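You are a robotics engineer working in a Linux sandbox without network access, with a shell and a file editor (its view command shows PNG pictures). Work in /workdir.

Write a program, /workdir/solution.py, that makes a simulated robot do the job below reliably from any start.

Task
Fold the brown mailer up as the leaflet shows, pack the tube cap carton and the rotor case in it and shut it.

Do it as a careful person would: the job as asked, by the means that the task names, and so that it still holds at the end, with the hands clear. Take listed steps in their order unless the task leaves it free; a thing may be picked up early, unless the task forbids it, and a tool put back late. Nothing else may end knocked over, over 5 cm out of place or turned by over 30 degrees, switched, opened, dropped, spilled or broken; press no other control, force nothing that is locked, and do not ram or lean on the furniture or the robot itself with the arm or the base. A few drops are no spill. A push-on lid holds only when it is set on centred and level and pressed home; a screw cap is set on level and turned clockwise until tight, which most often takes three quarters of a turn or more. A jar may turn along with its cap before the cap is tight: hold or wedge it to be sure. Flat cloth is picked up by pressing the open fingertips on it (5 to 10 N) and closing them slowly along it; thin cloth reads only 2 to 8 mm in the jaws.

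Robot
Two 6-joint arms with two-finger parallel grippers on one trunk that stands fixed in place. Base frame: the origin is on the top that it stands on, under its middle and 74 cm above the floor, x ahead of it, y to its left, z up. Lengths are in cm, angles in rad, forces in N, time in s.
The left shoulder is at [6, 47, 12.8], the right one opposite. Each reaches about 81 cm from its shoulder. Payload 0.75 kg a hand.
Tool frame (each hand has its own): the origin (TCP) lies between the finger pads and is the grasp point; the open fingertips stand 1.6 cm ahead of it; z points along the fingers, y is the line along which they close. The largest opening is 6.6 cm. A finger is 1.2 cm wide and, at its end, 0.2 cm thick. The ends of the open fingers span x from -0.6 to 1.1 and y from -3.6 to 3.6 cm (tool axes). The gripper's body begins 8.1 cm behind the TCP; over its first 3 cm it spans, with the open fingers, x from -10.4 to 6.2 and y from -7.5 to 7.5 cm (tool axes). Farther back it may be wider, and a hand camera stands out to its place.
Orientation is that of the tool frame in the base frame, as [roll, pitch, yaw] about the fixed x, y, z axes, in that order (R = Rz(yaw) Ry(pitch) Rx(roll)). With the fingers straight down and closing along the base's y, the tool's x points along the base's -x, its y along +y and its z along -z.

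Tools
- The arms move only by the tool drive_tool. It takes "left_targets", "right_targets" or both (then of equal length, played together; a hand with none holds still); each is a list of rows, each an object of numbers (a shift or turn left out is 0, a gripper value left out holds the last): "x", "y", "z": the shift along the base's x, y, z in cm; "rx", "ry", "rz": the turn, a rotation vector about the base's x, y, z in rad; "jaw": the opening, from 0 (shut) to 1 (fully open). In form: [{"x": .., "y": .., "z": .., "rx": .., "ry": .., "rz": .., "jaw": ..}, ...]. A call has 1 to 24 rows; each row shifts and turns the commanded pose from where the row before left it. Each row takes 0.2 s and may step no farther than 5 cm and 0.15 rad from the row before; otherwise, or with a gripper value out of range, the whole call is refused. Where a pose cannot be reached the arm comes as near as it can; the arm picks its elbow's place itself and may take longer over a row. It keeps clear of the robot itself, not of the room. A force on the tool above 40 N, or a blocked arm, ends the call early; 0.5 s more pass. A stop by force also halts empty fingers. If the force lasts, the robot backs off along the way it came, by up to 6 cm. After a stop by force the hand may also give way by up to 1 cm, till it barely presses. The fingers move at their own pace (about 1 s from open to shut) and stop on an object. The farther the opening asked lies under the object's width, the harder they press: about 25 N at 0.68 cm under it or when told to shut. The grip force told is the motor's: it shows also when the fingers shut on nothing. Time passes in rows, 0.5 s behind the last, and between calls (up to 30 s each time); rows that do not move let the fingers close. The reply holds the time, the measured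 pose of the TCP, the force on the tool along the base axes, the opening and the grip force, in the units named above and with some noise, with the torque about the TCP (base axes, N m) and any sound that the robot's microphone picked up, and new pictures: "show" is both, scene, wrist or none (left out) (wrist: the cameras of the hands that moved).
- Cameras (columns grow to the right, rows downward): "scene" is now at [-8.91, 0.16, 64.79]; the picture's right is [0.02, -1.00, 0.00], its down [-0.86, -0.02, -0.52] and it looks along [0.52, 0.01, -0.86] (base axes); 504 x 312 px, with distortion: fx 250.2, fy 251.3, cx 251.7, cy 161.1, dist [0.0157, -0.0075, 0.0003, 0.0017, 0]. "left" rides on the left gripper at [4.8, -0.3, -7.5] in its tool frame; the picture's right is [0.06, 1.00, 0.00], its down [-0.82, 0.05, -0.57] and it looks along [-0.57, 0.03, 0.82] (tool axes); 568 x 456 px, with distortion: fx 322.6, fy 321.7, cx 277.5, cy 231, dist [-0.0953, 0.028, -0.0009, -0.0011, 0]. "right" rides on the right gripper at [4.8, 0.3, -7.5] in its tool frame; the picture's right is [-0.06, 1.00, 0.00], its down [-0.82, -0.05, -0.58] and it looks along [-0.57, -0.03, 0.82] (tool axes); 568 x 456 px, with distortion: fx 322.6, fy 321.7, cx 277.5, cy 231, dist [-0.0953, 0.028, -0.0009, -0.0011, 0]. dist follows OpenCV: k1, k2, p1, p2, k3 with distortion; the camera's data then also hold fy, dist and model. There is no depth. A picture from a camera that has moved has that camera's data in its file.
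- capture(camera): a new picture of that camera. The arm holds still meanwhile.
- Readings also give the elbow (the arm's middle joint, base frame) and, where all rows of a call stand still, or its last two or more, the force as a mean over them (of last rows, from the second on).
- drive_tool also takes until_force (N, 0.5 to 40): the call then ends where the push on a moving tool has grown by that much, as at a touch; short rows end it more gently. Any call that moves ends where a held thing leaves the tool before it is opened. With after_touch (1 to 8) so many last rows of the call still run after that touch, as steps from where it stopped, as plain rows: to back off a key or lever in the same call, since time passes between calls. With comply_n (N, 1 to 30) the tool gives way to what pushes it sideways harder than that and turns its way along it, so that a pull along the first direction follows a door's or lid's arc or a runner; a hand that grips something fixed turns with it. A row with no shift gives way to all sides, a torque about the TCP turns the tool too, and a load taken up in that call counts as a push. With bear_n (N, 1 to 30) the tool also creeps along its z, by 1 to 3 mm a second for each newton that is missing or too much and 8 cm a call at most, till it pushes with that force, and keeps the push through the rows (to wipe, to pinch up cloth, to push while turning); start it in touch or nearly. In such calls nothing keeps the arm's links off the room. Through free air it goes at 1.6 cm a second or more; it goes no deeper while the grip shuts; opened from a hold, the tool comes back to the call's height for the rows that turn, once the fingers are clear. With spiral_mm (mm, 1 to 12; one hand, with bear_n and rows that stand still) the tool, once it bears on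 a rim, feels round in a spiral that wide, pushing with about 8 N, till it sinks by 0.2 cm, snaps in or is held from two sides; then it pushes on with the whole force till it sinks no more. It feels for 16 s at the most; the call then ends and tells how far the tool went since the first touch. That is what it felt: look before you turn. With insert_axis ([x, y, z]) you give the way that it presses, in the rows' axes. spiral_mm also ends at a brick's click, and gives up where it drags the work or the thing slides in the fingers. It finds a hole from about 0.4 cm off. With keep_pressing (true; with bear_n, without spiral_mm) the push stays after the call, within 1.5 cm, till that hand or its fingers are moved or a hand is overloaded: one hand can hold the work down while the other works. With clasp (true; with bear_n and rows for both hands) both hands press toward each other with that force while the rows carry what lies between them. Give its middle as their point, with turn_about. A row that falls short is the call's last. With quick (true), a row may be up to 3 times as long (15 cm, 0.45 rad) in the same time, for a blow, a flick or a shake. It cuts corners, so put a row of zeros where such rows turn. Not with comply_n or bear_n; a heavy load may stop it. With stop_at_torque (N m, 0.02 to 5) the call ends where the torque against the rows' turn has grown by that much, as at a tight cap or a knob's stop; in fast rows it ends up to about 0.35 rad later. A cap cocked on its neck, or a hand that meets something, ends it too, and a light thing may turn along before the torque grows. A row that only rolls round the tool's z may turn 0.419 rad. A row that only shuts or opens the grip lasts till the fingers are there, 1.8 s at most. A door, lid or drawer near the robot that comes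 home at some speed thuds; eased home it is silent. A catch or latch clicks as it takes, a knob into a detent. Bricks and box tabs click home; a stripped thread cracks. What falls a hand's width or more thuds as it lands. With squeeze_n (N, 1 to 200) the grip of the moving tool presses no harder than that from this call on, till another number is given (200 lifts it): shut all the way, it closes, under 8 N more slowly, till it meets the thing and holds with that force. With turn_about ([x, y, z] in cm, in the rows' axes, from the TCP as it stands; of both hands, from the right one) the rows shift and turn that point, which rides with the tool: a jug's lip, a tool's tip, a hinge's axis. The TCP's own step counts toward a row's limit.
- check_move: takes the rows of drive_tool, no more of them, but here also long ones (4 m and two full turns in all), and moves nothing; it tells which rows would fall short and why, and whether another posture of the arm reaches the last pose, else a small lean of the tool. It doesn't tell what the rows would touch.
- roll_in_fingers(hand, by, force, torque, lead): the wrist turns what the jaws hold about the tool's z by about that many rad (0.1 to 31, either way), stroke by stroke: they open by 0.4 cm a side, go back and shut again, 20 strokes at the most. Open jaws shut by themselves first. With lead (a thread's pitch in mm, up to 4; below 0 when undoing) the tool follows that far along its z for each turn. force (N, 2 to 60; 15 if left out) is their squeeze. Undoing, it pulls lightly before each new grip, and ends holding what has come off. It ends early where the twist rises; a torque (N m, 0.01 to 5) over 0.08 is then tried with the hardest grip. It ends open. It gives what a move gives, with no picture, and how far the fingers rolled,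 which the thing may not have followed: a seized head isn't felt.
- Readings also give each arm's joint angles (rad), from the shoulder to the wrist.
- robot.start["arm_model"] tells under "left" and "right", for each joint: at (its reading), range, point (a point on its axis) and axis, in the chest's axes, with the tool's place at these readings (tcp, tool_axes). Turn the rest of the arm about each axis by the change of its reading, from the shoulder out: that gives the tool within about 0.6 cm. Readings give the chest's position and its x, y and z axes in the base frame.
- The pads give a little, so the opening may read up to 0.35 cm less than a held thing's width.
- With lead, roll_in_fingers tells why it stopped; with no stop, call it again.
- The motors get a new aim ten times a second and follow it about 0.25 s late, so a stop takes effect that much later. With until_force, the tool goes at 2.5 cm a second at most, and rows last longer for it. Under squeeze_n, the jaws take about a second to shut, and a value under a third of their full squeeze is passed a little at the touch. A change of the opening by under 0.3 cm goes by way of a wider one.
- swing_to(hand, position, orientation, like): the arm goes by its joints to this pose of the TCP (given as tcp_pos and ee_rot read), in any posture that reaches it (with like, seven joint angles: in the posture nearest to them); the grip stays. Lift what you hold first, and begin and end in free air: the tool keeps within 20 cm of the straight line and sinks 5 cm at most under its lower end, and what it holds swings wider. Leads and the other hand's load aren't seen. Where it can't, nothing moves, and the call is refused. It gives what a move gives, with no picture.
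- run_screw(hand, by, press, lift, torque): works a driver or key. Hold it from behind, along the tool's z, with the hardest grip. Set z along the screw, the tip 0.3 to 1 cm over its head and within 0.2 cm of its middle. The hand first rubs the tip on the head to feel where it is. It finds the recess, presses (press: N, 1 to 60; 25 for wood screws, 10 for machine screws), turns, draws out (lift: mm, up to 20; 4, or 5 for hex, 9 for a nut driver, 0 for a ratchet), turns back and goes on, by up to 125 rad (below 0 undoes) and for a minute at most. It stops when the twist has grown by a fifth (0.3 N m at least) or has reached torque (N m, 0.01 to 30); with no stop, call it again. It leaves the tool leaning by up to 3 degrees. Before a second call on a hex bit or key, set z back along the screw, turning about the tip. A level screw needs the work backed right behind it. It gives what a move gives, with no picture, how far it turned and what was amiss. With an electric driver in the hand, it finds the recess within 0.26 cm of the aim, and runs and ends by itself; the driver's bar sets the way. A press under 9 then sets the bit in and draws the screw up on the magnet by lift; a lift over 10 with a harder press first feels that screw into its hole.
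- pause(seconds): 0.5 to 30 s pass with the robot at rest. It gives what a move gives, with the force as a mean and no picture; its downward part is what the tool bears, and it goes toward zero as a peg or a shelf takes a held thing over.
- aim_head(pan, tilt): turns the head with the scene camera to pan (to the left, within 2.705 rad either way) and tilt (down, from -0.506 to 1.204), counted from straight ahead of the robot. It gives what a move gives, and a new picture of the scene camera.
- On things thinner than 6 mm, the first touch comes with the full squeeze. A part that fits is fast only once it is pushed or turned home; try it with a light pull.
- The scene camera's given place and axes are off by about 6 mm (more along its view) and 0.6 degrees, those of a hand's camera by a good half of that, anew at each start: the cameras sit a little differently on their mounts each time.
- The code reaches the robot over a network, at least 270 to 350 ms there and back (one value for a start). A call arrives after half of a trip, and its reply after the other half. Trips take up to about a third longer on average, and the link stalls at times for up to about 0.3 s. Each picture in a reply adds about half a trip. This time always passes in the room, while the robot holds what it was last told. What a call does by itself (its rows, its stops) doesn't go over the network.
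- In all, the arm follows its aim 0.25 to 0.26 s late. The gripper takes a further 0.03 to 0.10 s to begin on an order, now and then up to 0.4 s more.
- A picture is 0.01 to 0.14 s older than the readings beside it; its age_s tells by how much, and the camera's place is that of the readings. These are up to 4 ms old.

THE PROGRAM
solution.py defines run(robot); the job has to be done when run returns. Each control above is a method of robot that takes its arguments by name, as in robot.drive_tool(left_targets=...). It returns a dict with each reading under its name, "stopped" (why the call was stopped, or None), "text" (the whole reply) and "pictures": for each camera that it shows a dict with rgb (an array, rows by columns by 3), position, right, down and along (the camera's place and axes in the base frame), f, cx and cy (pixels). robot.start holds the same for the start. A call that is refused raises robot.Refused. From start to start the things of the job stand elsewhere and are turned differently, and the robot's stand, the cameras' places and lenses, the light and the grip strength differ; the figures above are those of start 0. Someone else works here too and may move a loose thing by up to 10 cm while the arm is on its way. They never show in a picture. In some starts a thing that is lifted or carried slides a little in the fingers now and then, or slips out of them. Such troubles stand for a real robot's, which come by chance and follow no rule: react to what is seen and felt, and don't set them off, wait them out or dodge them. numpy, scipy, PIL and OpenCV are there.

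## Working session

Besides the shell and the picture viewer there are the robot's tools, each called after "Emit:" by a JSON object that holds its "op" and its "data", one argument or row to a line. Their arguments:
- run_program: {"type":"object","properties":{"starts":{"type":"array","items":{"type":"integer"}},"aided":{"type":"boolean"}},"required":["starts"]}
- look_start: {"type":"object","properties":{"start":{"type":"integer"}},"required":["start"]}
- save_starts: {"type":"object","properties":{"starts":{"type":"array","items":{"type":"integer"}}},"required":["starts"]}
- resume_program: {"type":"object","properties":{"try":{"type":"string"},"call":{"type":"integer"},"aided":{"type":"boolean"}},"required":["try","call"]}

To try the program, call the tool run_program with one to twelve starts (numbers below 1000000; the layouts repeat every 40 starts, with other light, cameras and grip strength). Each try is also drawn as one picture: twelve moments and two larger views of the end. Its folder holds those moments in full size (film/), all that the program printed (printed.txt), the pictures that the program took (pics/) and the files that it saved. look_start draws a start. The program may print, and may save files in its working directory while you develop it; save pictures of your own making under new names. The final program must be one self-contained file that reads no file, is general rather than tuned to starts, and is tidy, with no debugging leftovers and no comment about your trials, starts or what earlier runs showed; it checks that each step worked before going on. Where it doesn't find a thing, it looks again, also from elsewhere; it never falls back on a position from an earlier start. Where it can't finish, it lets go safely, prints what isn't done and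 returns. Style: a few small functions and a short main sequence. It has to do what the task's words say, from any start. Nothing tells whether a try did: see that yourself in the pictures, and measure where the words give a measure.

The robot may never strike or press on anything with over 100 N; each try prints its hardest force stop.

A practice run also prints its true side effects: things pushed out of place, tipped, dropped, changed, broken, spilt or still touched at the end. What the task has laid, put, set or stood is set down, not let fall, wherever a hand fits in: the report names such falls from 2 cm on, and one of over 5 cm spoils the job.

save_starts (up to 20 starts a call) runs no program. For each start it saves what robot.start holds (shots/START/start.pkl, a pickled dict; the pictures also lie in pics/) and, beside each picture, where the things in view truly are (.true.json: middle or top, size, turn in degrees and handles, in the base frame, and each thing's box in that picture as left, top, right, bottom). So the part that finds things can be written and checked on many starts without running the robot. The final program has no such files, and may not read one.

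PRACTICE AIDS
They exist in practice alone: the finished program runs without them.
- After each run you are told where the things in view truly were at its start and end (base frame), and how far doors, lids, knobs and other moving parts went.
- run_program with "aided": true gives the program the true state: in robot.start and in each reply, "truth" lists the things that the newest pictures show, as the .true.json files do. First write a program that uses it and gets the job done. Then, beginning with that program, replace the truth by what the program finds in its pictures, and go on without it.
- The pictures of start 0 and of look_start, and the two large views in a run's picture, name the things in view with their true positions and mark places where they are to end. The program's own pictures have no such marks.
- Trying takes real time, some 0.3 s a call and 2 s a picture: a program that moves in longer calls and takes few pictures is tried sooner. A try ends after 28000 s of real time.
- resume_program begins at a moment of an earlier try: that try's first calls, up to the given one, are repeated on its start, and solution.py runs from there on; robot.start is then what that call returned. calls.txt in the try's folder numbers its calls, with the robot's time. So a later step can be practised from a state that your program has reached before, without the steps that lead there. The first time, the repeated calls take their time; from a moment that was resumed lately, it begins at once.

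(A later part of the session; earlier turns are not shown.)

Emit:
{"op": "run_program", "data": {
  "starts": [82,85,87,89,94,95,96,97,98,99,103,110],
  "aided": false
}}

```text
start 82: the program ran to its end; ended at 1026 s after 322 calls; force stops 0; side effects: none; picture: runs/084_start82/film.png
truly, at the start (base frame, cm): brown mailer middle [22.2, -1.8, 0.2], turned 88.0 degrees; tube cap carton middle [18.8, 25.7, 0.9], turned 65.0 degrees; brown mailer inside top [21.8, -1.8, 0.3], turned 88.0 degrees; rotor case middle [32.5, -26.9, 0.9], turned -149.0 degrees; brown mailer right front ear middle [30.6, 8.1, 0.2], turned to -0.0 degrees (shut 90.0, open 0.0); brown mailer right inner wall middle [22.9, 16.0, 0.2], turned to -0.0 degrees (shut 90.0, open 0.0); brown mailer right wall top middle [22.8, 12.8, 0.2], turned to -0.0 degrees (shut 90.0, open 0.0); brown mailer right outer wall middle [22.7, 9.5, 0.2], turned to -0.0 degrees (shut 90.0, open 0.0); brown mailer front wall middle [30.3, -2.1, 0.2], turned to 0.0 degrees (shut 90.0, open 0.0); brown mailer left front ear middle [29.8, -12.3, 0.2], turned to -0.0 degrees (shut 90.0, open 0.0); brown mailer left inner wall middle [21.5, -19.6, 0.2], turned to -0.0 degrees (shut 90.0, open 0.0); brown mailer left wall top middle [21.6, -16.4, 0.2], turned to -0.0 degrees (shut 90.0, open 0.0); brown mailer right back ear middle [14.7, 8.8, 0.2], turned to 0.0 degrees (shut 90.0, open 0.0); brown mailer left outer wall middle [21.8, -13.1, 0.2], turned to -0.0 degrees (shut 90.0, open 0.0); brown mailer left back ear middle [13.9, -11.7, 0.2], turned to 0.0 degrees (shut 90.0, open 0.0); brown mailer back wall middle [14.1, -1.5, 0.2], turned to -0.0 degrees (shut 90.0, open 0.0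)
truly, at the end (base frame, cm): brown mailer left wall top middle [25.9, -8.6, 6.1], turned to 81.6 degrees (shut 90.0, open 0.0); brown mailer right wall top middle [25.6, 7.5, 6.1], turned to 89.4 degrees (shut 90.0, open 0.0); brown mailer left outer wall middle [25.9, -8.9, 3.1], turned to 89.6 degrees (shut 90.0, open 0.0); brown mailer left front ear middle [28.8, -8.5, 3.0], turned to 89.4 degrees (shut 90.0, open 0.0); brown mailer left inner wall middle [25.9, -8.2, 3.3], turned to 97.6 degrees (shut 90.0, open 0.0); brown mailer left lid wing middle [25.4, -7.8, 3.7], turned to 89.2 degrees (shut 90.0, open 0.0); brown mailer right front ear middle [28.6, 7.5, 3.0], turned to 89.4 degrees (shut 90.0, open 0.0); brown mailer right outer wall middle [25.6, 7.8, 3.1], turned to 89.5 degrees (shut 90.0, open 0.0); brown mailer right inner wall middle [25.6, 7.1, 3.2], turned to 89.9 degrees (shut 90.0, open 0.0); brown mailer right lid wing middle [25.2, 6.6, 3.7], turned to 92.3 degrees (shut 90.0, open 0.0); brown mailer lid middle [25.4, -0.6, 5.8], turned to 94.7 degrees (shut 90.0, open 0.0); brown mailer front wall middle [30.9, -0.5, 3.1], turned to 89.1 degrees (shut 90.0, open 0.0); brown mailer tuck flap middle [30.5, -0.5, 3.0], turned to 84.4 degrees (shut 90.0, open 0.0); brown mailer back wall middle [20.5, -0.6, 3.1], turned to 87.8 degrees (shut 90.0, open 0.0)
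truly, parts that move: brown mailer right front ear turns from 90 (shut) to 0 (open) degrees: -0 at the start, -3.7 to 139.4 on the way, 89.4 at the end; brown mailer right inner wall turns from 90 (shut) to 0 (open) degrees: -0 at the start, -0 to 106.5 on the way, 89.9 at the end; brown mailer right wall top turns from 90 (shut) to 0 (open) degrees: -0 at the start, -2.7 to 98.2 on the way, 89.4 at the end; brown mailer right outer wall turns from 90 (shut) to 0 (open) degrees: -0 at the start, -0.2 to 90.5 on the way, 89.5 at the end; brown mailer front wall turns from 90 (shut) to 0 (open) degrees: 0 at the start, 0 to 124.6 on the way, 89.1 at the end; brown mailer left front ear turns from 90 (shut) to 0 (open) degrees: -0 at the start, -0.6 to 145.7 on the way, 89.4 at the end; brown mailer left inner wall turns from 90 (shut) to 0 (open) degrees: -0 at the start, -0 to 109.8 on the way, 97.6 at the end; brown mailer left wall top turns from 90 (shut) to 0 (open) degrees: -0 at the start, -2.2 to 100.1 on the way, 81.6 at the end
pack (carton): the left hand missed its grip.
The mailer is folded, packed and shut.

start 85: the program ran to its end; ended at 1012 s after 323 calls; force stops 0; side effects: none; picture: runs/084_start85/film.png
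truly, at the start (base frame, cm): brown mailer middle [24.4, 0.7, 0.2], turned 106.0 degrees; tube cap carton middle [18.3, 35.9, 0.9], turned 156.0 degrees; brown mailer inside top [24.0, 0.6, 0.3], turned 106.0 degrees; rotor case middle [3.4, -20.3, 0.9], turned -8.0 degrees; brown mailer left outer wall middle [27.6, -10.1, 0.2], turned to -0.0 degrees (shut 90.0, open 0.0); brown mailer left front ear middle [34.9, -6.9, 0.2], turned to -0.0 degrees (shut 90.0, open 0.0); brown mailer right front ear middle [29.1, 12.8, 0.2], turned to -0.0 degrees (shut 90.0, open 0.0); brown mailer front wall middle [32.1, 3.0, 0.2], turned to 0.0 degrees (shut 90.0, open 0.0); brown mailer left wall top middle [28.5, -13.3, 0.2], turned to -0.0 degrees (shut 90.0, open 0.0); brown mailer left back ear middle [19.6, -11.3, 0.2], turned to 0.0 degrees (shut 90.0, open 0.0); brown mailer right inner wall middle [19.4, 17.8, 0.2], turned to -0.0 degrees (shut 90.0, open 0.0); brown mailer right wall top middle [20.3, 14.7, 0.2], turned to -0.0 degrees (shut 90.0, open 0.0); brown mailer left inner wall middle [29.4, -16.3, 0.2], turned to -0.0 degrees (shut 90.0, open 0.0); brown mailer back wall middle [16.6, -1.6, 0.2], turned to -0.0 degrees (shut 90.0, open 0.0); brown mailer right outer wall middle [21.2, 11.6, 0.2], turned to -0.0 degrees (shut 90.0, open 0.0); brown mailer left lid wing middle [11.6, -12.8, 0.2], turned to 0.0 degrees (shut 90.0, open 0.0)
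truly, at the end (base frame, cm): brown mailer right wall top middle [26.3, 8.2, 6.0], turned to 94.4 degrees (shut 90.0, open 0.0); brown mailer left wall top middle [26.4, -7.8, 6.1], turned to 81.5 degrees (shut 90.0, open 0.0); brown mailer right outer wall middle [26.3, 8.6, 3.1], turned to 89.5 degrees (shut 90.0, open 0.0); brown mailer right lid wing middle [26.0, 7.3, 3.7], turned to 91.7 degrees (shut 90.0, open 0.0); brown mailer right inner wall middle [26.3, 7.8, 3.1], turned to 84.9 degrees (shut 90.0, open 0.0); brown mailer left outer wall middle [26.4, -8.1, 3.1], turned to 89.6 degrees (shut 90.0, open 0.0); brown mailer left inner wall middle [26.4, -7.4, 3.3], turned to 97.8 degrees (shut 90.0, open 0.0); brown mailer left lid wing middle [26.0, -6.9, 3.7], turned to 91.6 degrees (shut 90.0, open 0.0); brown mailer lid middle [26.1, 0.2, 5.8], turned to 93.7 degrees (shut 90.0, open 0.0); brown mailer front wall middle [31.5, 0.2, 3.1], turned to 89.1 degrees (shut 90.0, open 0.0); brown mailer back wall middle [21.1, 0.2, 3.1], turned to 88.8 degrees (shut 90.0, open 0.0)
truly, parts that move: brown mailer left outer wall turns from 90 (shut) to 0 (open) degrees: -0 at the start, -0.2 to 90.4 on the way, 89.6 at the end; brown mailer left front ear turns from 90 (shut) to 0 (open) degrees: -0 at the start, -0 to 144.8 on the way, 89.4 at the end; brown mailer right front ear turns from 90 (shut) to 0 (open) degrees: -0 at the start, -1.5 to 144.6 on the way, 89.5 at the end; brown mailer front wall turns from 90 (shut) to 0 (open) degrees: 0 at the start, 0 to 121.4 on the way, 89.1 at the end; brown mailer left wall top turns from 90 (shut) to 0 (open) degrees: -0 at the start, -2.4 to 96.2 on the way, 81.5 at the end; brown mailer left back ear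 turns from 90 (shut) to 0 (open) degrees: 0 at the start, -5.3 to 146.5 on the way, 89.4 at the end; brown mailer right inner wall turns from 90 (shut) to 0 (open) degrees: -0 at the start, -0 to 110.1 on the way, 84.9 at the end; brown mailer right wall top turns from 90 (shut) to 0 (open) degrees: -0 at the start, -2.3 to 98.1 on the way, 94.4 at the end
The mailer is folded, packed and shut.

start 87: the program ran to its end; ended at 1209 s after 374 calls; force stops 0; side effects: none; picture: runs/084_start87/film.png
truly, at the start (base frame, cm): brown mailer middle [18.1, -7.5, 0.2], turned 109.0 degrees; tube cap carton middle [19.5, 37.5, 0.9], turned 174.0 degrees; brown mailer inside top [17.8, -7.6, 0.3], turned 109.0 degrees; rotor case middle [23.1, -40.6, 0.9], turned -165.0 degrees; brown mailer right front ear middle [22.3, 4.8, 0.2], turned to -0.0 degrees (shut 90.0, open 0.0); brown mailer front wall middle [25.8, -4.8, 0.2], turned to 0.0 degrees (shut 90.0, open 0.0); brown mailer right outer wall middle [14.4, 3.2, 0.2], turned to -0.0 degrees (shut 90.0, open 0.0); brown mailer left inner wall middle [24.0, -24.3, 0.2], turned to -0.0 degrees (shut 90.0, open 0.0); brown mailer right wall top middle [13.3, 6.3, 0.2], turned to -0.0 degrees (shut 90.0, open 0.0); brown mailer left front ear middle [29.0, -14.6, 0.2], turned to -0.0 degrees (shut 90.0, open 0.0); brown mailer right inner wall middle [12.3, 9.3, 0.2], turned to -0.0 degrees (shut 90.0, open 0.0); brown mailer left wall top middle [22.9, -21.3, 0.2], turned to -0.0 degrees (shut 90.0, open 0.0); brown mailer left outer wall middle [21.8, -18.2, 0.2], turned to -0.0 degrees (shut 90.0, open 0.0); brown mailer right back ear middle [7.3, -0.4, 0.2], turned to 0.0 degrees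 (shut 90.0, open 0.0); brown mailer back wall middle [10.5, -10.2, 0.2], turned to -0.0 degrees (shut 90.0, open 0.0); brown mailer left back ear middle [14.0, -19.8, 0.2], turned to 0.0 degrees (shut 90.0, open 0.0)
truly, at the end (base frame, cm): brown mailer left wall top middle [27.2, -8.1, 6.1], turned to 81.6 degrees (shut 90.0, open 0.0); brown mailer right wall top middle [26.1, 7.9, 6.0], turned to 95.0 degrees (shut 90.0, open 0.0); brown mailer left outer wall middle [27.2, -8.4, 3.1], turned to 89.6 degrees (shut 90.0, open 0.0); brown mailer right outer wall middle [26.1, 8.2, 3.1], turned to 89.5 degrees (shut 90.0, open 0.0); brown mailer left lid wing middle [26.9, -7.3, 3.7], turned to 89.2 degrees (shut 90.0, open 0.0); brown mailer left inner wall middle [27.1, -7.7, 3.3], turned to 97.7 degrees (shut 90.0, open 0.0); brown mailer right lid wing middle [26.0, 7.0, 3.7], turned to 91.7 degrees (shut 90.0, open 0.0); brown mailer right inner wall middle [26.2, 7.5, 3.1], turned to 84.3 degrees (shut 90.0, open 0.0); brown mailer lid middle [26.5, -0.1, 5.8], turned to 92.0 degrees (shut 90.0, open 0.0); brown mailer front wall middle [31.8, 0.2, 3.1], turned to 89.1 degrees (shut 90.0, open 0.0); brown mailer tuck flap middle [31.5, 0.2, 3.0], turned to 87.4 degrees (shut 90.0, open 0.0); brown mailer back wall middle [21.5, -0.4, 3.1], turned to 90.5 degrees (shut 90.0, open 0.0)
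truly, parts that move: brown mailer right front ear turns from 90 (shut) to 0 (open) degrees: -0 at the start, -0.7 to 145.4 on the way, 89.4 at the end; brown mailer front wall turns from 90 (shut) to 0 (open) degrees: 0 at the start, 0 to 121.3 on the way, 89.1 at the end; brown mailer right outer wall turns from 90 (shut) to 0 (open) degrees: -0 at the start, -0.2 to 90.4 on the way, 89.5 at the end; brown mailer left inner wall turns from 90 (shut) to 0 (open) degrees: -0 at the start, -0 to 108.9 on the way, 97.7 at the end; brown mailer right wall top turns from 90 (shut) to 0 (open) degrees: -0 at the start, -1.4 to 97.8 on the way, 95 at the end; brown mailer left front ear turns from 90 (shut) to 0 (open) degrees: -0 at the start, -0 to 142.3 on the way, 89.4 at the end; brown mailer right inner wall turns from 90 (shut) to 0 (open) degrees: -0 at the start, -0 to 105.9 on the way, 84.3 at the end; brown mailer left wall top turns from 90 (shut) to 0 (open) degrees: -0 at the start, -0.9 to 96.3 on the way, 81.6 at the end
crease_front_wall (right): it did not take.
shut_lid (right): it did not take.
The mailer is folded, packed and shut.

start 89: the program ran to its end; ended at 980 s after 310 calls; force stops 0; side effects: none; picture: runs/084_start89/film.png
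truly, at the start (base frame, cm): brown mailer middle [17.5, -5.2, 0.2], turned 57.0 degrees; tube cap carton middle [21.7, 31.3, 0.9], turned -11.0 degrees; brown mailer inside top [17.2, -5.0, 0.3], turned 57.0 degrees; rotor case middle [25.6, -42.0, 0.9], turned -29.0 degrees; brown mailer right front ear middle [29.7, -0.8, 0.2], turned to -0.0 degrees (shut 90.0, open 0.0); brown mailer right inner wall middle [27.1, 9.8, 0.2], turned to -0.0 degrees (shut 90.0, open 0.0); brown mailer right wall top middle [25.4, 7.1, 0.2], turned to -0.0 degrees (shut 90.0, open 0.0); brown mailer right outer wall middle [23.6, 4.3, 0.2], turned to -0.0 degrees (shut 90.0, open 0.0); brown mailer front wall middle [24.3, -9.5, 0.2], turned to 0.0 degrees (shut 90.0, open 0.0); brown mailer right back ear middle [16.3, 7.7, 0.2], turned to 0.0 degrees (shut 90.0, open 0.0); brown mailer back wall middle [10.7, -0.8, 0.2], turned to -0.0 degrees (shut 90.0, open 0.0); brown mailer left front ear middle [18.7, -18.1, 0.2], turned to -0.0 degrees (shut 90.0, open 0.0); brown mailer right lid wing middle [9.0, 11.4, 0.2], turned to 0.0 degrees (shut 90.0, open 0.0); brown mailer left outer wall middle [11.4, -14.7, 0.2], turned to -0.0 degrees (shut 90.0, open 0.0); brown mailer lid middle [4.0, 3.5, 0.2], turned to -0.0 degrees (shut 90.0, open 0.0); brown mailer left wall top middle [9.7, -17.5, 0.2], turned to -0.0 degrees (shut 90.0, open 0.0)
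truly, at the end (base frame, cm): brown mailer left wall top middle [25.1, -8.8, 6.1], turned to 81.2 degrees (shut 90.0, open 0.0); brown mailer right wall top middle [25.5, 7.2, 6.0], turned to 94.7 degrees (shut 90.0, open 0.0); brown mailer left front ear middle [28.0, -8.9, 3.0], turned to 89.4 degrees (shut 90.0, open 0.0); brown mailer left outer wall middle [25.1, -9.1, 3.1], turned to 89.6 degrees (shut 90.0, open 0.0); brown mailer left inner wall middle [25.1, -8.4, 3.3], turned to 98.0 degrees (shut 90.0, open 0.0); brown mailer left lid wing middle [24.7, -7.9, 3.7], turned to 90.4 degrees (shut 90.0, open 0.0); brown mailer right outer wall middle [25.5, 7.6, 3.1], turned to 89.5 degrees (shut 90.0, open 0.0); brown mailer right front ear middle [28.5, 7.2, 3.0], turned to 89.4 degrees (shut 90.0, open 0.0); brown mailer right lid wing middle [25.1, 6.5, 3.7], turned to 89.2 degrees (shut 90.0, open 0.0); brown mailer right inner wall middle [25.5, 6.9, 3.1], turned to 84.6 degrees (shut 90.0, open 0.0); brown mailer lid middle [25.0, -0.8, 5.8], turned to 93.9 degrees (shut 90.0, open 0.0); brown mailer front wall middle [30.5, -0.9, 3.1], turned to 89.1 degrees (shut 90.0, open 0.0); brown mailer tuck flap middle [30.0, -0.9, 3.0], turned to 85.3 degrees (shut 90.0, open 0.0); brown mailer back wall middle [20.1, -0.6, 3.1], turned to 88.6 degrees (shut 90.0, open 0.0)
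truly, parts that move: brown mailer right front ear turns from 90 (shut) to 0 (open) degrees: -0 at the start, -1.5 to 145.8 on the way, 89.4 at the end; brown mailer right inner wall turns from 90 (shut) to 0 (open) degrees: -0 at the start, -0 to 105 on the way, 84.6 at the end; brown mailer right wall top turns from 90 (shut) to 0 (open) degrees: -0 at the start, -1.3 to 98.3 on the way, 94.7 at the end; brown mailer right outer wall turns from 90 (shut) to 0 (open) degrees: -0 at the start, -0.2 to 90.5 on the way, 89.5 at the end; brown mailer front wall turns from 90 (shut) to 0 (open) degrees: 0 at the start, 0 to 123.2 on the way, 89.1 at the end; brown mailer right back ear turns from 90 (shut) to 0 (open) degrees: 0 at the start, -3.9 to 144.8 on the way, 89.4 at the end; brown mailer back wall turns from 90 (shut) to 0 (open) degrees: -0 at the start, -0.1 to 91.3 on the way, 88.6 at the end; brown mailer left front ear turns from 90 (shut) to 0 (open) degrees: -0 at the start, -0 to 145.9 on the way, 89.4 at the end
The mailer is folded, packed and shut.

start 94: the program ran to its end; ended at 1141 s after 372 calls; force stops 0; side effects: none; picture: runs/084_start94/film.png
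truly, at the start (base frame, cm): brown mailer middle [23.1, 2.1, 0.2], turned 123.0 degrees; tube cap carton middle [24.4, 36.1, 0.9], turned 9.0 degrees; brown mailer inside top [22.7, 1.9, 0.3], turned 123.0 degrees; rotor case middle [5.0, -33.6, 0.9], turned 49.0 degrees; brown mailer left outer wall middle [29.2, -7.4, 0.2], turned to -0.0 degrees (shut 90.0, open 0.0); brown mailer left wall top middle [31.0, -10.2, 0.2], turned to -0.0 degrees (shut 90.0, open 0.0); brown mailer left back ear middle [21.9, -10.8, 0.2], turned to 0.0 degrees (shut 90.0, open 0.0); brown mailer left inner wall middle [32.7, -12.9, 0.2], turned to -0.0 degrees (shut 90.0, open 0.0); brown mailer left front ear middle [35.3, -2.2, 0.2], turned to -0.0 degrees (shut 90.0, open 0.0); brown mailer left lid wing middle [14.6, -14.5, 0.2], turned to 0.0 degrees (shut 90.0, open 0.0); brown mailer back wall middle [16.2, -2.3, 0.2], turned to -0.0 degrees (shut 90.0, open 0.0); brown mailer right front ear middle [24.2, 15.0, 0.2], turned to -0.0 degrees (shut 90.0, open 0.0); brown mailer front wall middle [29.8, 6.5, 0.2], turned to 0.0 degrees (shut 90.0, open 0.0); brown mailer lid middle [9.6, -6.6, 0.2], turned to -0.0 degrees (shut 90.0, open 0.0); brown mailer right outer wall middle [16.9, 11.6, 0.2], turned to -0.0 degrees (shut 90.0, open 0.0); brown mailer right wall top middle [15.2, 14.3, 0.2], turned to -0.0 degrees (shut 90.0, open 0.0)
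truly, at the end (base frame, cm): brown mailer right wall top middle [25.1, 8.6, 6.0], turned to 95.0 degrees (shut 90.0, open 0.0); brown mailer left wall top middle [25.2, -7.5, 6.1], turned to 81.4 degrees (shut 90.0, open 0.0); brown mailer right outer wall middle [25.1, 8.9, 3.1], turned to 89.5 degrees (shut 90.0, open 0.0); brown mailer right lid wing middle [24.9, 7.7, 3.7], turned to 91.4 degrees (shut 90.0, open 0.0); brown mailer left outer wall middle [25.2, -7.8, 3.1], turned to 89.6 degrees (shut 90.0, open 0.0); brown mailer right inner wall middle [25.1, 8.2, 3.1], turned to 84.3 degrees (shut 90.0, open 0.0); brown mailer left inner wall middle [25.2, -7.1, 3.3], turned to 97.8 degrees (shut 90.0, open 0.0); brown mailer left lid wing middle [25.0, -6.6, 3.7], turned to 91.8 degrees (shut 90.0, open 0.0); brown mailer lid middle [25.0, 0.6, 5.8], turned to 92.0 degrees (shut 90.0, open 0.0); brown mailer front wall middle [30.3, 0.6, 3.1], turned to 89.1 degrees (shut 90.0, open 0.0); brown mailer back wall middle [20.0, 0.5, 3.1], turned to 90.5 degrees (shut 90.0, open 0.0)
truly, parts that move: brown mailer left outer wall turns from 90 (shut) to 0 (open) degrees: -0 at the start, -1.7 to 90.4 on the way, 89.6 at the end; brown mailer left wall top turns from 90 (shut) to 0 (open) degrees: -0 at the start, -0.6 to 97.2 on the way, 81.4 at the end; brown mailer left back ear turns from 90 (shut) to 0 (open) degrees: 0 at the start, -5.1 to 139.7 on the way, 89.5 at the end; brown mailer left inner wall turns from 90 (shut) to 0 (open) degrees: -0 at the start, -0 to 108.5 on the way, 97.8 at the end; brown mailer left front ear turns from 90 (shut) to 0 (open) degrees: -0 at the start, -1.2 to 145.8 on the way, 89.4 at the end; brown mailer left lid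 wing turns from 90 (shut) to 0 (open) degrees: 0 at the start, -5.4 to 172 on the way, 91.8 at the end; brown mailer back wall turns from 90 (shut) to 0 (open) degrees: -0 at the start, -0.1 to 90.5 on the way, 90.5 at the end; brown mailer right front ear turns from 90 (shut) to 0 (open) degrees: -0 at the start, -0.5 to 146.3 on the way, 89.7 at the end
crease_front_wall (right): it did not take.
crease_front_wall (right): it did not take.
The mailer is folded, packed and shut.

start 95: the program ran to its end; ended at 1106 s after 349 calls; force stops 0; side effects: none; picture: runs/084_start95/film.png
truly, at the start (base frame, cm): brown mailer middle [13.2, -3.3, 0.2], turned -97.0 degrees; tube cap carton middle [31.1, -34.8, 0.9], turned -127.0 degrees; brown mailer inside top [13.6, -3.3, 0.3], turned -97.0 degrees; rotor case middle [15.2, 27.9, 0.9], turned -37.0 degrees; mailer leaflet middle [51.1, 1.3, 13.3], turned -92.0 degrees; brown mailer left lid wing middle [30.2, 4.0, 0.2], turned to 0.0 degrees (shut 90.0, open 0.0); brown mailer tuck flap middle [36.6, -6.2, 0.2], turned to -0.0 degrees (shut 90.0, open 0.0); brown mailer left back ear middle [22.3, 5.9, 0.2], turned to 0.0 degrees (shut 90.0, open 0.0); brown mailer lid middle [29.1, -5.3, 0.2], turned to -0.0 degrees (shut 90.0, open 0.0); brown mailer back wall middle [21.2, -4.3, 0.2], turned to -0.0 degrees (shut 90.0, open 0.0); brown mailer left outer wall middle [14.5, 7.9, 0.2], turned to -0.0 degrees (shut 90.0, open 0.0); brown mailer left wall top middle [14.9, 11.2, 0.2], turned to -0.0 degrees (shut 90.0, open 0.0); brown mailer right lid wing middle [27.9, -14.6, 0.2], turned to 0.0 degrees (shut 90.0, open 0.0); brown mailer left inner wall middle [15.3, 14.3,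 0.2], turned to -0.0 degrees (shut 90.0, open 0.0); brown mailer right back ear middle [19.8, -14.4, 0.2], turned to 0.0 degrees (shut 90.0, open 0.0); brown mailer right outer wall middle [11.8, -14.5, 0.2], turned to -0.0 degrees (shut 90.0, open 0.0)
truly, at the end (base frame, cm): brown mailer left wall top middle [25.4, -8.1, 6.1], turned to 81.7 degrees (shut 90.0, open 0.0); brown mailer right wall top middle [24.8, 7.9, 6.0], turned to 94.8 degrees (shut 90.0, open 0.0); brown mailer left outer wall middle [25.4, -8.5, 3.1], turned to 89.6 degrees (shut 90.0, open 0.0); brown mailer right outer wall middle [24.8, 8.2, 3.1], turned to 89.5 degrees (shut 90.0, open 0.0); brown mailer left inner wall middle [25.4, -7.8, 3.3], turned to 97.5 degrees (shut 90.0, open 0.0); brown mailer left lid wing middle [25.2, -7.2, 3.7], turned to 92.6 degrees (shut 90.0, open 0.0); brown mailer right lid wing middle [24.6, 7.1, 3.7], turned to 89.2 degrees (shut 90.0, open 0.0); brown mailer right inner wall middle [24.8, 7.5, 3.1], turned to 84.5 degrees (shut 90.0, open 0.0); brown mailer lid middle [25.0, -0.1, 5.8], turned to 92.0 degrees (shut 90.0, open 0.0); brown mailer front wall middle [30.3, 0.1, 3.1], turned to 89.1 degrees (shut 90.0, open 0.0); brown mailer tuck flap middle [30.0, 0.1, 3.0], turned to 87.5 degrees (shut 90.0, open 0.0); brown mailer back wall middle [20.0, -0.3, 3.1], turned to 90.6 degrees (shut 90.0, open 0.0); mailer leaflet middle [52.0, 1.6, 13.3], turned -90.0 degrees
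truly, parts that move: brown mailer left lid wing turns from 90 (shut) to 0 (open) degrees: 0 at the start, -1.2 to 172 on the way, 92.6 at the end; brown mailer tuck flap turns from 90 (shut) to 0 (open) degrees: -0 at the start, -0.9 to 120 on the way, 87.5 at the end; brown mailer left back ear turns from 90 (shut) to 0 (open) degrees: 0 at the start, -5.2 to 145.8 on the way, 89.5 at the end; brown mailer lid turns from 90 (shut) to 0 (open) degrees: -0 at the start, -31.2 to 92.1 on the way, 92 at the end; brown mailer back wall turns from 90 (shut) to 0 (open) degrees: -0 at the start, -0.1 to 91.3 on the way, 90.6 at the end; brown mailer left outer wall turns from 90 (shut) to 0 (open) degrees: -0 at the start, -0.5 to 90.4 on the way, 89.6 at the end; brown mailer left wall top turns from 90 (shut) to 0 (open) degrees: -0 at the start, -1.4 to 98.4 on the way, 81.7 at the end; brown mailer right lid wing turns from 90 (shut) to 0 (open) degrees: 0 at the start, -1.2 to 169.4 on the way, 89.2 at the end
crease_front_wall (right): it did not take.
The mailer is folded, packed and shut.

start 96: the program ran to its end; ended at 1006 s after 314 calls; force stops 0; side effects: none; picture: runs/084_start96/film.png
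truly, at the start (base frame, cm): brown mailer middle [20.3, 2.5, 0.2], turned 67.0 degrees; tube cap carton middle [15.6, 34.1, 0.9], turned -115.0 degrees; brown mailer inside top [19.9, 2.6, 0.3], turned 67.0 degrees; rotor case middle [12.9, -31.8, 0.9], turned -129.0 degrees; brown mailer right wall top middle [26.0, 15.9, 0.2], turned to -0.0 degrees (shut 90.0, open 0.0); brown mailer right inner wall middle [27.3, 18.9, 0.2], turned to -0.0 degrees (shut 90.0, open 0.0); brown mailer right front ear middle [31.6, 8.8, 0.2], turned to -0.0 degrees (shut 90.0, open 0.0); brown mailer right outer wall middle [24.7, 12.9, 0.2], turned to -0.0 degrees (shut 90.0, open 0.0); brown mailer left front ear middle [23.6, -10.1, 0.2], turned to -0.0 degrees (shut 90.0, open 0.0); brown mailer front wall middle [27.7, -0.7, 0.2], turned to 0.0 degrees (shut 90.0, open 0.0); brown mailer right back ear middle [17.0, 15.0, 0.2], turned to 0.0 degrees (shut 90.0, open 0.0); brown mailer left outer wall middle [15.9, -7.9, 0.2], turned to -0.0 degrees (shut 90.0, open 0.0); brown mailer left wall top middle [14.6, -10.9, 0.2], turned to -0.0 degrees (shut 90.0, open 0.0); brown mailer left inner wall middle [13.4, -13.9, 0.2], turned to -0.0 degrees (shut 90.0, open 0.0); brown mailer back wall middle [12.8, 5.7, 0.2], turned to -0.0 degrees (shut 90.0, open 0.0); brown mailer left back ear middle [9.0, -3.8, 0.2], turned to 0.0 degrees (shut 90.0, open 0.0)
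truly, at the end (base frame, cm): brown mailer left wall top middle [26.5, -8.5, 6.1], turned to 90.1 degrees (shut 90.0, open 0.0); brown mailer right wall top middle [26.1, 7.5, 6.0], turned to 91.8 degrees (shut 90.0, open 0.0); brown mailer left outer wall middle [26.5, -8.9, 3.1], turned to 89.5 degrees (shut 90.0, open 0.0); brown mailer left front ear middle [29.5, -8.5, 3.0], turned to 89.4 degrees (shut 90.0, open 0.0); brown mailer left lid wing middle [26.2, -7.7, 3.7], turned to 91.9 degrees (shut 90.0, open 0.0); brown mailer left inner wall middle [26.5, -8.2, 3.2], turned to 89.2 degrees (shut 90.0, open 0.0); brown mailer right outer wall middle [26.1, 7.8, 3.1], turned to 89.5 degrees (shut 90.0, open 0.0); brown mailer right lid wing middle [25.8, 6.6, 3.7], turned to 91.0 degrees (shut 90.0, open 0.0); brown mailer right inner wall middle [26.2, 7.1, 3.2], turned to 87.5 degrees (shut 90.0, open 0.0); brown mailer lid middle [26.1, -0.5, 5.8], turned to 93.6 degrees (shut 90.0, open 0.0); brown mailer tuck flap middle [31.1, -0.4, 3.0], turned to 85.6 degrees (shut 90.0, open 0.0); brown mailer front wall middle [31.5, -0.4, 3.1], turned to 89.1 degrees (shut 90.0, open 0.0); brown mailer back wall middle [21.1, -0.6, 3.1], turned to 88.9 degrees (shut 90.0, open 0.0)
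truly, parts that move: brown mailer right wall top turns from 90 (shut) to 0 (open) degrees: -0 at the start, -2 to 98.6 on the way, 91.8 at the end; brown mailer right inner wall turns from 90 (shut) to 0 (open) degrees: -0 at the start, -0 to 104.2 on the way, 87.5 at the end; brown mailer right front ear turns from 90 (shut) to 0 (open) degrees: -0 at the start, -0.9 to 144.2 on the way, 89.4 at the end; brown mailer right outer wall turns from 90 (shut) to 0 (open) degrees: -0 at the start, -0.2 to 90.5 on the way, 89.5 at the end; brown mailer left front ear turns from 90 (shut) to 0 (open) degrees: -0 at the start, -1 to 146.1 on the way, 89.4 at the end; brown mailer front wall turns from 90 (shut) to 0 (open) degrees: 0 at the start, 0 to 124 on the way, 89.1 at the end; brown mailer right back ear turns from 90 (shut) to 0 (open) degrees: 0 at the start, -3.8 to 143.8 on the way, 89.4 at the end; brown mailer left outer wall turns from 90 (shut) to 0 (open) degrees: -0 at the start, -0.6 to 90.4 on the way, 89.5 at the end
The mailer is folded, packed and shut.

start 97: the program ran to its end; ended at 1142 s after 368 calls; force stops 0; side effects: none; picture: runs/084_start97/film.png
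truly, at the start (base frame, cm): brown mailer middle [25.1, -6.9, 0.2], turned 57.0 degrees; tube cap carton middle [24.7, 17.6, 0.9], turned 112.0 degrees; brown mailer inside top [24.8, -6.6, 0.3], turned 57.0 degrees; rotor case middle [25.1, -46.6, 0.9], turned 21.0 degrees; brown mailer right outer wall middle [31.3, 2.6, 0.2], turned to -0.0 degrees (shut 90.0, open 0.0); brown mailer right wall top middle [33.1, 5.4, 0.2], turned to -0.0 degrees (shut 90.0, open 0.0); brown mailer right back ear middle [24.1, 6.1, 0.2], turned to 0.0 degrees (shut 90.0, open 0.0); brown mailer right front ear middle [37.4, -2.6, 0.2], turned to -0.0 degrees (shut 90.0, open 0.0); brown mailer right inner wall middle [34.9, 8.0, 0.2], turned to -0.0 degrees (shut 90.0, open 0.0); brown mailer back wall middle [18.3, -2.4, 0.2], turned to -0.0 degrees (shut 90.0, open 0.0); brown mailer front wall middle [31.9, -11.3, 0.2], turned to 0.0 degrees (shut 90.0, open 0.0); brown mailer right lid wing middle [16.8, 9.8, 0.2], turned to 0.0 degrees (shut 90.0, open 0.0); brown mailer lid middle [11.7, 1.9, 0.2], turned to -0.0 degrees (shut 90.0, open 0.0); brown mailer left outer wall middle [19.0, -16.3, 0.2], turned to -0.0 degrees (shut 90.0, open 0.0); brown mailer left back ear middle [12.9, -11.1, 0.2], turned to 0.0 degrees (shut 90.0, open 0.0); brown mailer left front ear middle [26.2, -19.8, 0.2], turned to -0.0 degrees (shut 90.0, open 0.0)
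truly, at the end (base frame, cm): brown mailer left wall top middle [26.0, -8.8, 6.1], turned to 81.2 degrees (shut 90.0, open 0.0); brown mailer right wall top middle [26.2, 7.2, 6.0], turned to 94.4 degrees (shut 90.0, open 0.0); brown mailer left outer wall middle [25.9, -9.1, 3.1], turned to 89.6 degrees (shut 90.0, open 0.0); brown mailer left inner wall middle [26.0, -8.4, 3.3], turned to 98.0 degrees (shut 90.0, open 0.0); brown mailer left lid wing middle [25.6, -7.9, 3.7], turned to 92.8 degrees (shut 90.0, open 0.0); brown mailer right outer wall middle [26.2, 7.6, 3.1], turned to 89.5 degrees (shut 90.0, open 0.0); brown mailer right lid wing middle [25.9, 6.4, 3.7], turned to 91.7 degrees (shut 90.0, open 0.0); brown mailer right inner wall middle [26.2, 6.9, 3.1], turned to 84.9 degrees (shut 90.0, open 0.0); brown mailer lid middle [25.8, -0.8, 5.8], turned to 93.4 degrees (shut 90.0, open 0.0); brown mailer front wall middle [31.3, -0.9, 3.1], turned to 89.1 degrees (shut 90.0, open 0.0); brown mailer tuck flap middle [30.9, -0.9, 3.0], turned to 85.9 degrees (shut 90.0, open 0.0); brown mailer back wall middle [20.9, -0.7, 3.1], turned to 89.2 degrees (shut 90.0, open 0.0)
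truly, parts that move: brown mailer right outer wall turns from 90 (shut) to 0 (open) degrees: -0 at the start, -0.2 to 90.4 on the way, 89.5 at the end; brown mailer right wall top turns from 90 (shut) to 0 (open) degrees: -0 at the start, -1.9 to 98.3 on the way, 94.4 at the end; brown mailer right back ear turns from 90 (shut) to 0 (open) degrees: 0 at the start, -3 to 145.4 on the way, 89.4 at the end; brown mailer right front ear turns from 90 (shut) to 0 (open) degrees: -0 at the start, -0 to 143.8 on the way, 89.4 at the end; brown mailer right inner wall turns from 90 (shut) to 0 (open) degrees: -0 at the start, -0 to 107.5 on the way, 84.9 at the end; brown mailer back wall turns from 90 (shut) to 0 (open) degrees: -0 at the start, -0.3 to 90.7 on the way, 89.2 at the end; brown mailer front wall turns from 90 (shut) to 0 (open) degrees: 0 at the start, 0 to 123.7 on the way, 89.1 at the end; brown mailer right lid wing turns from 90 (shut) to 0 (open) degrees: 0 at the start, -0.9 to 172 on the way, 91.7 at the end
crease_inner_wall (left): stopped in row 10 (left hand): the held thing left the tool; the commanded pose is now the measured one.
crease_front_wall (right): it did not take.
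The mailer is folded, packed and shut.

start 98: the program ran to its end; ended at 1403 s after 434 calls; force stops 0; side effects: none; picture: runs/084_start98/film.png
truly, at the start (base frame, cm): brown mailer middle [24.1, -10.9, 0.2], turned 91.0 degrees; tube cap carton middle [27.3, 29.0, 0.9], turned 154.0 degrees; brown mailer inside top [23.7, -10.9, 0.3], turned 91.0 degrees; rotor case middle [27.5, -38.4, 0.9], turned -137.0 degrees; brown mailer right front ear middle [31.8, -0.4, 0.2], turned to -0.0 degrees (shut 90.0, open 0.0); brown mailer right wall top middle [23.7, 3.7, 0.2], turned to -0.0 degrees (shut 90.0, open 0.0); brown mailer right outer wall middle [23.8, 0.4, 0.2], turned to -0.0 degrees (shut 90.0, open 0.0); brown mailer right inner wall middle [23.7, 6.9, 0.2], turned to -0.0 degrees (shut 90.0, open 0.0); brown mailer front wall middle [32.2, -10.6, 0.2], turned to 0.0 degrees (shut 90.0, open 0.0); brown mailer right back ear middle [15.9, -0.8, 0.2], turned to 0.0 degrees (shut 90.0, open 0.0); brown mailer back wall middle [16.0, -11.1, 0.2], turned to -0.0 degrees (shut 90.0, open 0.0); brown mailer left front ear middle [32.3, -20.9, 0.2], turned to -0.0 degrees (shut 90.0, open 0.0); brown mailer left outer wall middle [24.4, -22.1, 0.2], turned to -0.0 degrees (shut 90.0, open 0.0); brown mailer left wall top middle [24.5, -25.4, 0.2], turned to -0.0 degrees (shut 90.0, open 0.0); brown mailer left inner wall middle [24.5, -28.6, 0.2], turned to -0.0 degrees (shut 90.0, open 0.0); brown mailer right lid wing middle [7.8, -1.9, 0.2], turned to 0.0 degrees (shut 90.0, open 0.0)
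truly, at the end (base frame, cm): brown mailer left wall top middle [27.3, -8.8, 6.1], turned to 82.1 degrees (shut 90.0, open 0.0); brown mailer right wall top middle [27.0, 7.2, 6.0], turned to 94.0 degrees (shut 90.0, open 0.0); brown mailer left outer wall middle [27.3, -9.2, 3.1], turned to 89.6 degrees (shut 90.0, open 0.0); brown mailer left lid wing middle [27.1, -8.1, 3.7], turned to 89.0 degrees (shut 90.0, open 0.0); brown mailer left front ear middle [30.5, -8.8, 3.2], turned to 89.4 degrees (shut 90.0, open 0.0); brown mailer left inner wall middle [27.3, -8.5, 3.3], turned to 97.1 degrees (shut 90.0, open 0.0); brown mailer right outer wall middle [27.0, 7.5, 3.1], turned to 89.5 degrees (shut 90.0, open 0.0); brown mailer right front ear middle [30.2, 7.3, 3.2], turned to 89.4 degrees (shut 90.0, open 0.0); brown mailer right lid wing middle [26.8, 6.4, 3.7], turned to 90.0 degrees (shut 90.0, open 0.0); brown mailer right inner wall middle [27.0, 6.8, 3.1], turned to 85.2 degrees (shut 90.0, open 0.0); brown mailer lid middle [27.0, -0.8, 5.8], turned to 92.5 degrees (shut 90.0, open 0.0); brown mailer front wall middle [32.6, -0.7, 3.1], turned to 84.9 degrees (shut 90.0, open 0.0); brown mailer back wall middle [22.0, -0.9, 3.1], turned to 90.1 degrees (shut 90.0, open 0.0)
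truly, parts that move: brown mailer right front ear turns from 90 (shut) to 0 (open) degrees: -0 at the start, -0 to 145.4 on the way, 89.4 at the end; brown mailer right wall top turns from 90 (shut) to 0 (open) degrees: -0 at the start, -2.5 to 99.1 on the way, 94 at the end; brown mailer right outer wall turns from 90 (shut) to 0 (open) degrees: -0 at the start, -0.2 to 90.5 on the way, 89.5 at the end; brown mailer right inner wall turns from 90 (shut) to 0 (open) degrees: -0 at the start, -0 to 105.7 on the way, 85.2 at the end; brown mailer front wall turns from 90 (shut) to 0 (open) degrees: 0 at the start, 0 to 123.9 on the way, 84.9 at the end; brown mailer right back ear turns from 90 (shut) to 0 (open) degrees: 0 at the start, -4.3 to 146.2 on the way, 89.4 at the end; brown mailer back wall turns from 90 (shut) to 0 (open) degrees: -0 at the start, -0.4 to 91.3 on the way, 90.1 at the end; brown mailer left front ear turns from 90 (shut) to 0 (open) degrees: -0 at the start, -0.6 to 144.9 on the way, 89.4 at the end
crease_front_wall (right): it did not take.
crease_wing (left): it did not take.
shut_lid (right): it did not take.
shut_lid (right): it did not take.
shut_lid (right): it did not take.
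shut_lid (right): it did not take.
shut_lid (right): it did not take.
shut_lid (right): it did not take.
shut_lid (right): it did not take.
shut_lid (right): it did not take.
shut_lid (right): it did not take.
shut_lid (right): it did not take.
Stopped: shut_lid (right) keeps failing. Not done: shut_lid (right)

start 99: the program ran to its end; ended at 1105 s after 346 calls; force stops 0; side effects: none; picture: runs/084_start99/film.png
truly, at the start (base frame, cm): brown mailer middle [13.2, 2.3, 0.2], turned 92.0 degrees; tube cap carton middle [18.2, 34.1, 0.9], turned -81.0 degrees; brown mailer inside top [12.8, 2.2, 0.3], turned 92.0 degrees; rotor case middle [7.0, -33.0, 0.9], turned 152.0 degrees; brown mailer left front ear middle [21.5, -7.7, 0.2], turned to -0.0 degrees (shut 90.0, open 0.0); brown mailer right front ear middle [20.7, 12.8, 0.2], turned to -0.0 degrees (shut 90.0, open 0.0); brown mailer front wall middle [21.2, 2.6, 0.2], turned to 0.0 degrees (shut 90.0, open 0.0); brown mailer left outer wall middle [13.6, -9.0, 0.2], turned to -0.0 degrees (shut 90.0, open 0.0); brown mailer left wall top middle [13.7, -12.3, 0.2], turned to -0.0 degrees (shut 90.0, open 0.0); brown mailer left inner wall middle [13.8, -15.5, 0.2], turned to -0.0 degrees (shut 90.0, open 0.0); brown mailer right inner wall middle [12.5, 20.0, 0.2], turned to -0.0 degrees (shut 90.0, open 0.0); brown mailer right wall top middle [12.6, 16.8, 0.2], turned to -0.0 degrees (shut 90.0, open 0.0); brown mailer right outer wall middle [12.7, 13.5, 0.2], turned to -0.0 degrees (shut 90.0, open 0.0); brown mailer left back ear middle [5.6, -8.3, 0.2], turned to 0.0 degrees (shut 90.0, open 0.0); brown mailer back wall middle [5.0, 1.9, 0.2], turned to -0.0 degrees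 (shut 90.0, open 0.0); brown mailer right back ear middle [4.8, 12.2, 0.2], turned to 0.0 degrees (shut 90.0, open 0.0)
truly, at the end (base frame, cm): brown mailer left wall top middle [25.4, -8.7, 6.1], turned to 81.4 degrees (shut 90.0, open 0.0); brown mailer right wall top middle [25.9, 7.3, 6.0], turned to 94.3 degrees (shut 90.0, open 0.0); brown mailer left outer wall middle [25.4, -9.0, 3.1], turned to 89.6 degrees (shut 90.0, open 0.0); brown mailer left lid wing middle [25.1, -7.8, 3.8], turned to 92.4 degrees (shut 90.0, open 0.0); brown mailer left inner wall middle [25.4, -8.3, 3.3], turned to 97.8 degrees (shut 90.0, open 0.0); brown mailer right outer wall middle [25.9, 7.7, 3.1], turned to 89.5 degrees (shut 90.0, open 0.0); brown mailer right front ear middle [28.8, 7.2, 3.0], turned to 89.4 degrees (shut 90.0, open 0.0); brown mailer right lid wing middle [25.5, 6.5, 3.8], turned to 89.8 degrees (shut 90.0, open 0.0); brown mailer right inner wall middle [25.9, 6.9, 3.1], turned to 85.0 degrees (shut 90.0, open 0.0); brown mailer lid middle [25.3, -0.7, 6.0], turned to 92.5 degrees (shut 90.0, open 0.0); brown mailer tuck flap middle [30.4, -0.8, 3.3], turned to 86.8 degrees (shut 90.0, open 0.0); brown mailer front wall middle [30.8, -0.9, 3.1], turned to 89.1 degrees (shut 90.0, open 0.0); brown mailer back wall middle [20.4, -0.5, 3.1], turned to 88.2 degrees (shut 90.0, open 0.0)
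truly, parts that move: brown mailer left front ear turns from 90 (shut) to 0 (open) degrees: -0 at the start, -1.1 to 146.4 on the way, 89.4 at the end; brown mailer right front ear turns from 90 (shut) to 0 (open) degrees: -0 at the start, -1.4 to 145.1 on the way, 89.4 at the end; brown mailer front wall turns from 90 (shut) to 0 (open) degrees: 0 at the start, 0 to 124 on the way, 89.1 at the end; brown mailer left outer wall turns from 90 (shut) to 0 (open) degrees: -0 at the start, -0.2 to 90.5 on the way, 89.6 at the end; brown mailer left wall top turns from 90 (shut) to 0 (open) degrees: -0 at the start, -2.8 to 100.1 on the way, 81.4 at the end; brown mailer left inner wall turns from 90 (shut) to 0 (open) degrees: -0 at the start, -0 to 109 on the way, 97.8 at the end; brown mailer right inner wall turns from 90 (shut) to 0 (open) degrees: -0 at the start, -0 to 110.5 on the way, 85 at the end; brown mailer right wall top turns from 90 (shut) to 0 (open) degrees: -0 at the start, -2 to 98.2 on the way, 94.3 at the end
crease_wing (left): it did not take.
The mailer is folded, packed and shut.

start 103: the program ran to its end; ended at 1118 s after 353 calls; force stops 0; side effects: none; picture: runs/084_start103/film.png
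truly, at the start (base frame, cm): brown mailer middle [14.8, -7.1, 0.2], turned -86.0 degrees; tube cap carton middle [22.7, -36.1, 0.9], turned -113.0 degrees; brown mailer inside top [15.2, -7.1, 0.3], turned -86.0 degrees; rotor case middle [12.6, 24.0, 0.9], turned -139.0 degrees; brown mailer left lid wing middle [30.1, 3.4, 0.2], turned to 0.0 degrees (shut 90.0, open 0.0); brown mailer tuck flap middle [38.3, -5.4, 0.2], turned to -0.0 degrees (shut 90.0, open 0.0); mailer leaflet middle [50.9, -8.7, 13.3], turned -92.0 degrees; brown mailer lid middle [30.8, -5.9, 0.2], turned to -0.0 degrees (shut 90.0, open 0.0); brown mailer left back ear middle [22.0, 3.7, 0.2], turned to 0.0 degrees (shut 90.0, open 0.0); brown mailer back wall middle [22.9, -6.5, 0.2], turned to -0.0 degrees (shut 90.0, open 0.0); brown mailer right lid wing middle [31.5, -15.3, 0.2], turned to 0.0 degrees (shut 90.0, open 0.0); brown mailer left outer wall middle [13.9, 4.2, 0.2], turned to -0.0 degrees (shut 90.0, open 0.0); brown mailer left wall top middle [13.7, 7.5, 0.2], turned to -0.0 degrees (shut 90.0, open 0.0); brown mailer right back ear middle [23.4, -16.7, 0.2], turned to 0.0 degrees (shut 90.0, open 0.0); brown mailer left inner wall middle [13.5, 10.6, 0.2], turned to -0.0 degrees (shut 90.0, open 0.0); brown mailer right outer wall middle [15.6, -18.4, 0.2], turned to -0.0 degrees (shut 90.0, open 0.0)
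truly, at the end (base frame, cm): brown mailer left wall top middle [25.6, -8.4, 6.1], turned to 81.7 degrees (shut 90.0, open 0.0); brown mailer right wall top middle [26.2, 7.7, 6.1], turned to 87.0 degrees (shut 90.0, open 0.0); brown mailer left outer wall middle [25.6, -8.7, 3.1], turned to 89.6 degrees (shut 90.0, open 0.0); brown mailer left inner wall middle [25.6, -8.0, 3.3], turned to 97.6 degrees (shut 90.0, open 0.0); brown mailer left lid wing middle [25.3, -7.5, 3.7], turned to 91.4 degrees (shut 90.0, open 0.0); brown mailer right outer wall middle [26.2, 8.0, 3.1], turned to 89.5 degrees (shut 90.0, open 0.0); brown mailer right front ear middle [29.1, 7.5, 3.0], turned to 89.4 degrees (shut 90.0, open 0.0); brown mailer right lid wing middle [25.8, 6.9, 3.7], turned to 89.0 degrees (shut 90.0, open 0.0); brown mailer right inner wall middle [26.2, 7.3, 3.2], turned to 92.3 degrees (shut 90.0, open 0.0); brown mailer lid middle [25.6, -0.4, 5.8], turned to 93.7 degrees (shut 90.0, open 0.0); brown mailer front wall middle [31.1, -0.6, 3.1], turned to 89.1 degrees (shut 90.0, open 0.0); brown mailer tuck flap middle [30.6, -0.5, 3.0], turned to 85.6 degrees (shut 90.0, open 0.0); mailer leaflet middle [51.3, -8.6, 13.3], turned -92.0 degrees; brown mailer back wall middle [20.7, -0.2, 3.1], turned to 88.9 degrees (shut 90.0, open 0.0)
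truly, parts that move: brown mailer left lid wing turns from 90 (shut) to 0 (open) degrees: 0 at the start, -0.5 to 164.1 on the way, 91.4 at the end; brown mailer tuck flap turns from 90 (shut) to 0 (open) degrees: -0 at the start, -0.1 to 115.4 on the way, 85.6 at the end; brown mailer lid turns from 90 (shut) to 0 (open) degrees: -0 at the start, -29.2 to 93.7 on the way, 93.7 at the end; brown mailer left back ear turns from 90 (shut) to 0 (open) degrees: 0 at the start, -4.4 to 145.5 on the way, 89.4 at the end; brown mailer back wall turns from 90 (shut) to 0 (open) degrees: -0 at the start, -0.1 to 91.3 on the way, 88.9 at the end; brown mailer right lid wing turns from 90 (shut) to 0 (open) degrees: 0 at the start, -1 to 168.4 on the way, 89 at the end; brown mailer left outer wall turns from 90 (shut) to 0 (open) degrees: -0 at the start, -1 to 90.5 on the way, 89.6 at the end; brown mailer left wall top turns from 90 (shut) to 0 (open) degrees: -0 at the start, -1.3 to 99.4 on the way, 81.7 at the end
The mailer is folded, packed and shut.

start 110: the program ran to its end; ended at 1105 s after 352 calls; force stops 0; side effects: none; picture: runs/084_start110/film.png
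truly, at the start (base frame, cm): brown mailer middle [14.4, 0.8, 0.2], turned -116.0 degrees; tube cap carton middle [19.4, -28.1, 0.9], turned 31.0 degrees; brown mailer inside top [14.8, 0.6, 0.3], turned -116.0 degrees; rotor case middle [14.6, 29.5, 0.9], turned 96.0 degrees; mailer leaflet middle [47.9, 9.6, 13.3], turned -80.0 degrees; brown mailer left inner wall middle [22.2, 16.7, 0.2], turned to -0.0 degrees (shut 90.0, open 0.0); brown mailer right lid wing middle [24.7, -14.7, 0.2], turned to 0.0 degrees (shut 90.0, open 0.0); brown mailer left back ear middle [26.0, 6.5, 0.2], turned to 0.0 degrees (shut 90.0, open 0.0); brown mailer left wall top middle [20.8, 13.9, 0.2], turned to -0.0 degrees (shut 90.0, open 0.0); brown mailer lid middle [28.8, -6.3, 0.2], turned to -0.0 degrees (shut 90.0, open 0.0); brown mailer left lid wing middle [32.9, 2.1, 0.2], turned to 0.0 degrees (shut 90.0, open 0.0); brown mailer back wall middle [21.7, -2.8, 0.2], turned to -0.0 degrees (shut 90.0, open 0.0); brown mailer right back ear middle [17.1, -11.9, 0.2], turned to 0.0 degrees (shut 90.0, open 0.0); brown mailer tuck flap middle [35.6, -9.6, 0.2], turned to -0.0 degrees (shut 90.0, open 0.0); brown mailer left outer wall middle [19.3, 10.9, 0.2], turned to -0.0 degrees (shut 90.0, open 0.0); brown mailer right outer wall middle [9.4, -9.4, 0.2], turned to -0.0 degrees (shut 90.0, open 0.0)
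truly, at the end (base frame, cm): brown mailer left wall top middle [25.6, -8.9, 6.1], turned to 81.3 degrees (shut 90.0, open 0.0); brown mailer right wall top middle [26.4, 7.1, 6.1], turned to 88.1 degrees (shut 90.0, open 0.0); brown mailer left outer wall middle [25.6, -9.2, 3.1], turned to 89.6 degrees (shut 90.0, open 0.0); brown mailer left lid wing middle [25.4, -8.1, 3.7], turned to 89.0 degrees (shut 90.0, open 0.0); brown mailer left inner wall middle [25.6, -8.5, 3.3], turned to 98.0 degrees (shut 90.0, open 0.0); brown mailer right outer wall middle [26.4, 7.4, 3.1], turned to 89.5 degrees (shut 90.0, open 0.0); brown mailer right inner wall middle [26.4, 6.7, 3.2], turned to 91.2 degrees (shut 90.0, open 0.0); brown mailer right lid wing middle [26.1, 6.2, 3.7], turned to 92.5 degrees (shut 90.0, open 0.0); mailer leaflet middle [48.8, 10.2, 13.3], turned -78.0 degrees; brown mailer lid middle [25.8, -0.9, 5.8], turned to 92.8 degrees (shut 90.0, open 0.0); brown mailer front wall middle [31.2, -1.2, 3.1], turned to 89.1 degrees (shut 90.0, open 0.0); brown mailer tuck flap middle [30.8, -1.2, 3.0], turned to 86.6 degrees (shut 90.0, open 0.0); brown mailer back wall middle [20.9, -0.6, 3.1], turned to 89.8 degrees (shut 90.0, open 0.0)
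truly, parts that move: brown mailer left inner wall turns from 90 (shut) to 0 (open) degrees: -0 at the start, -0 to 108.5 on the way, 98 at the end; brown mailer right lid wing turns from 90 (shut) to 0 (open) degrees: 0 at the start, -0.5 to 171.2 on the way, 92.5 at the end; brown mailer left back ear turns from 90 (shut) to 0 (open) degrees: 0 at the start, -4.2 to 144 on the way, 89.4 at the end; brown mailer left wall top turns from 90 (shut) to 0 (open) degrees: -0 at the start, -2.7 to 91.6 on the way, 81.3 at the end; brown mailer lid turns from 90 (shut) to 0 (open) degrees: -0 at the start, -30.2 to 92.9 on the way, 92.8 at the end; brown mailer left lid wing turns from 90 (shut) to 0 (open) degrees: 0 at the start, 0 to 169.1 on the way, 89 at the end; brown mailer back wall turns from 90 (shut) to 0 (open) degrees: -0 at the start, -0.1 to 89.8 on the way, 89.8 at the end; brown mailer right back ear turns from 90 (shut) to 0 (open) degrees: 0 at the start, -4.6 to 145.2 on the way, 89.4 at the end
crease_front_wall (right): it did not take.
The mailer is folded, packed and shut.
```

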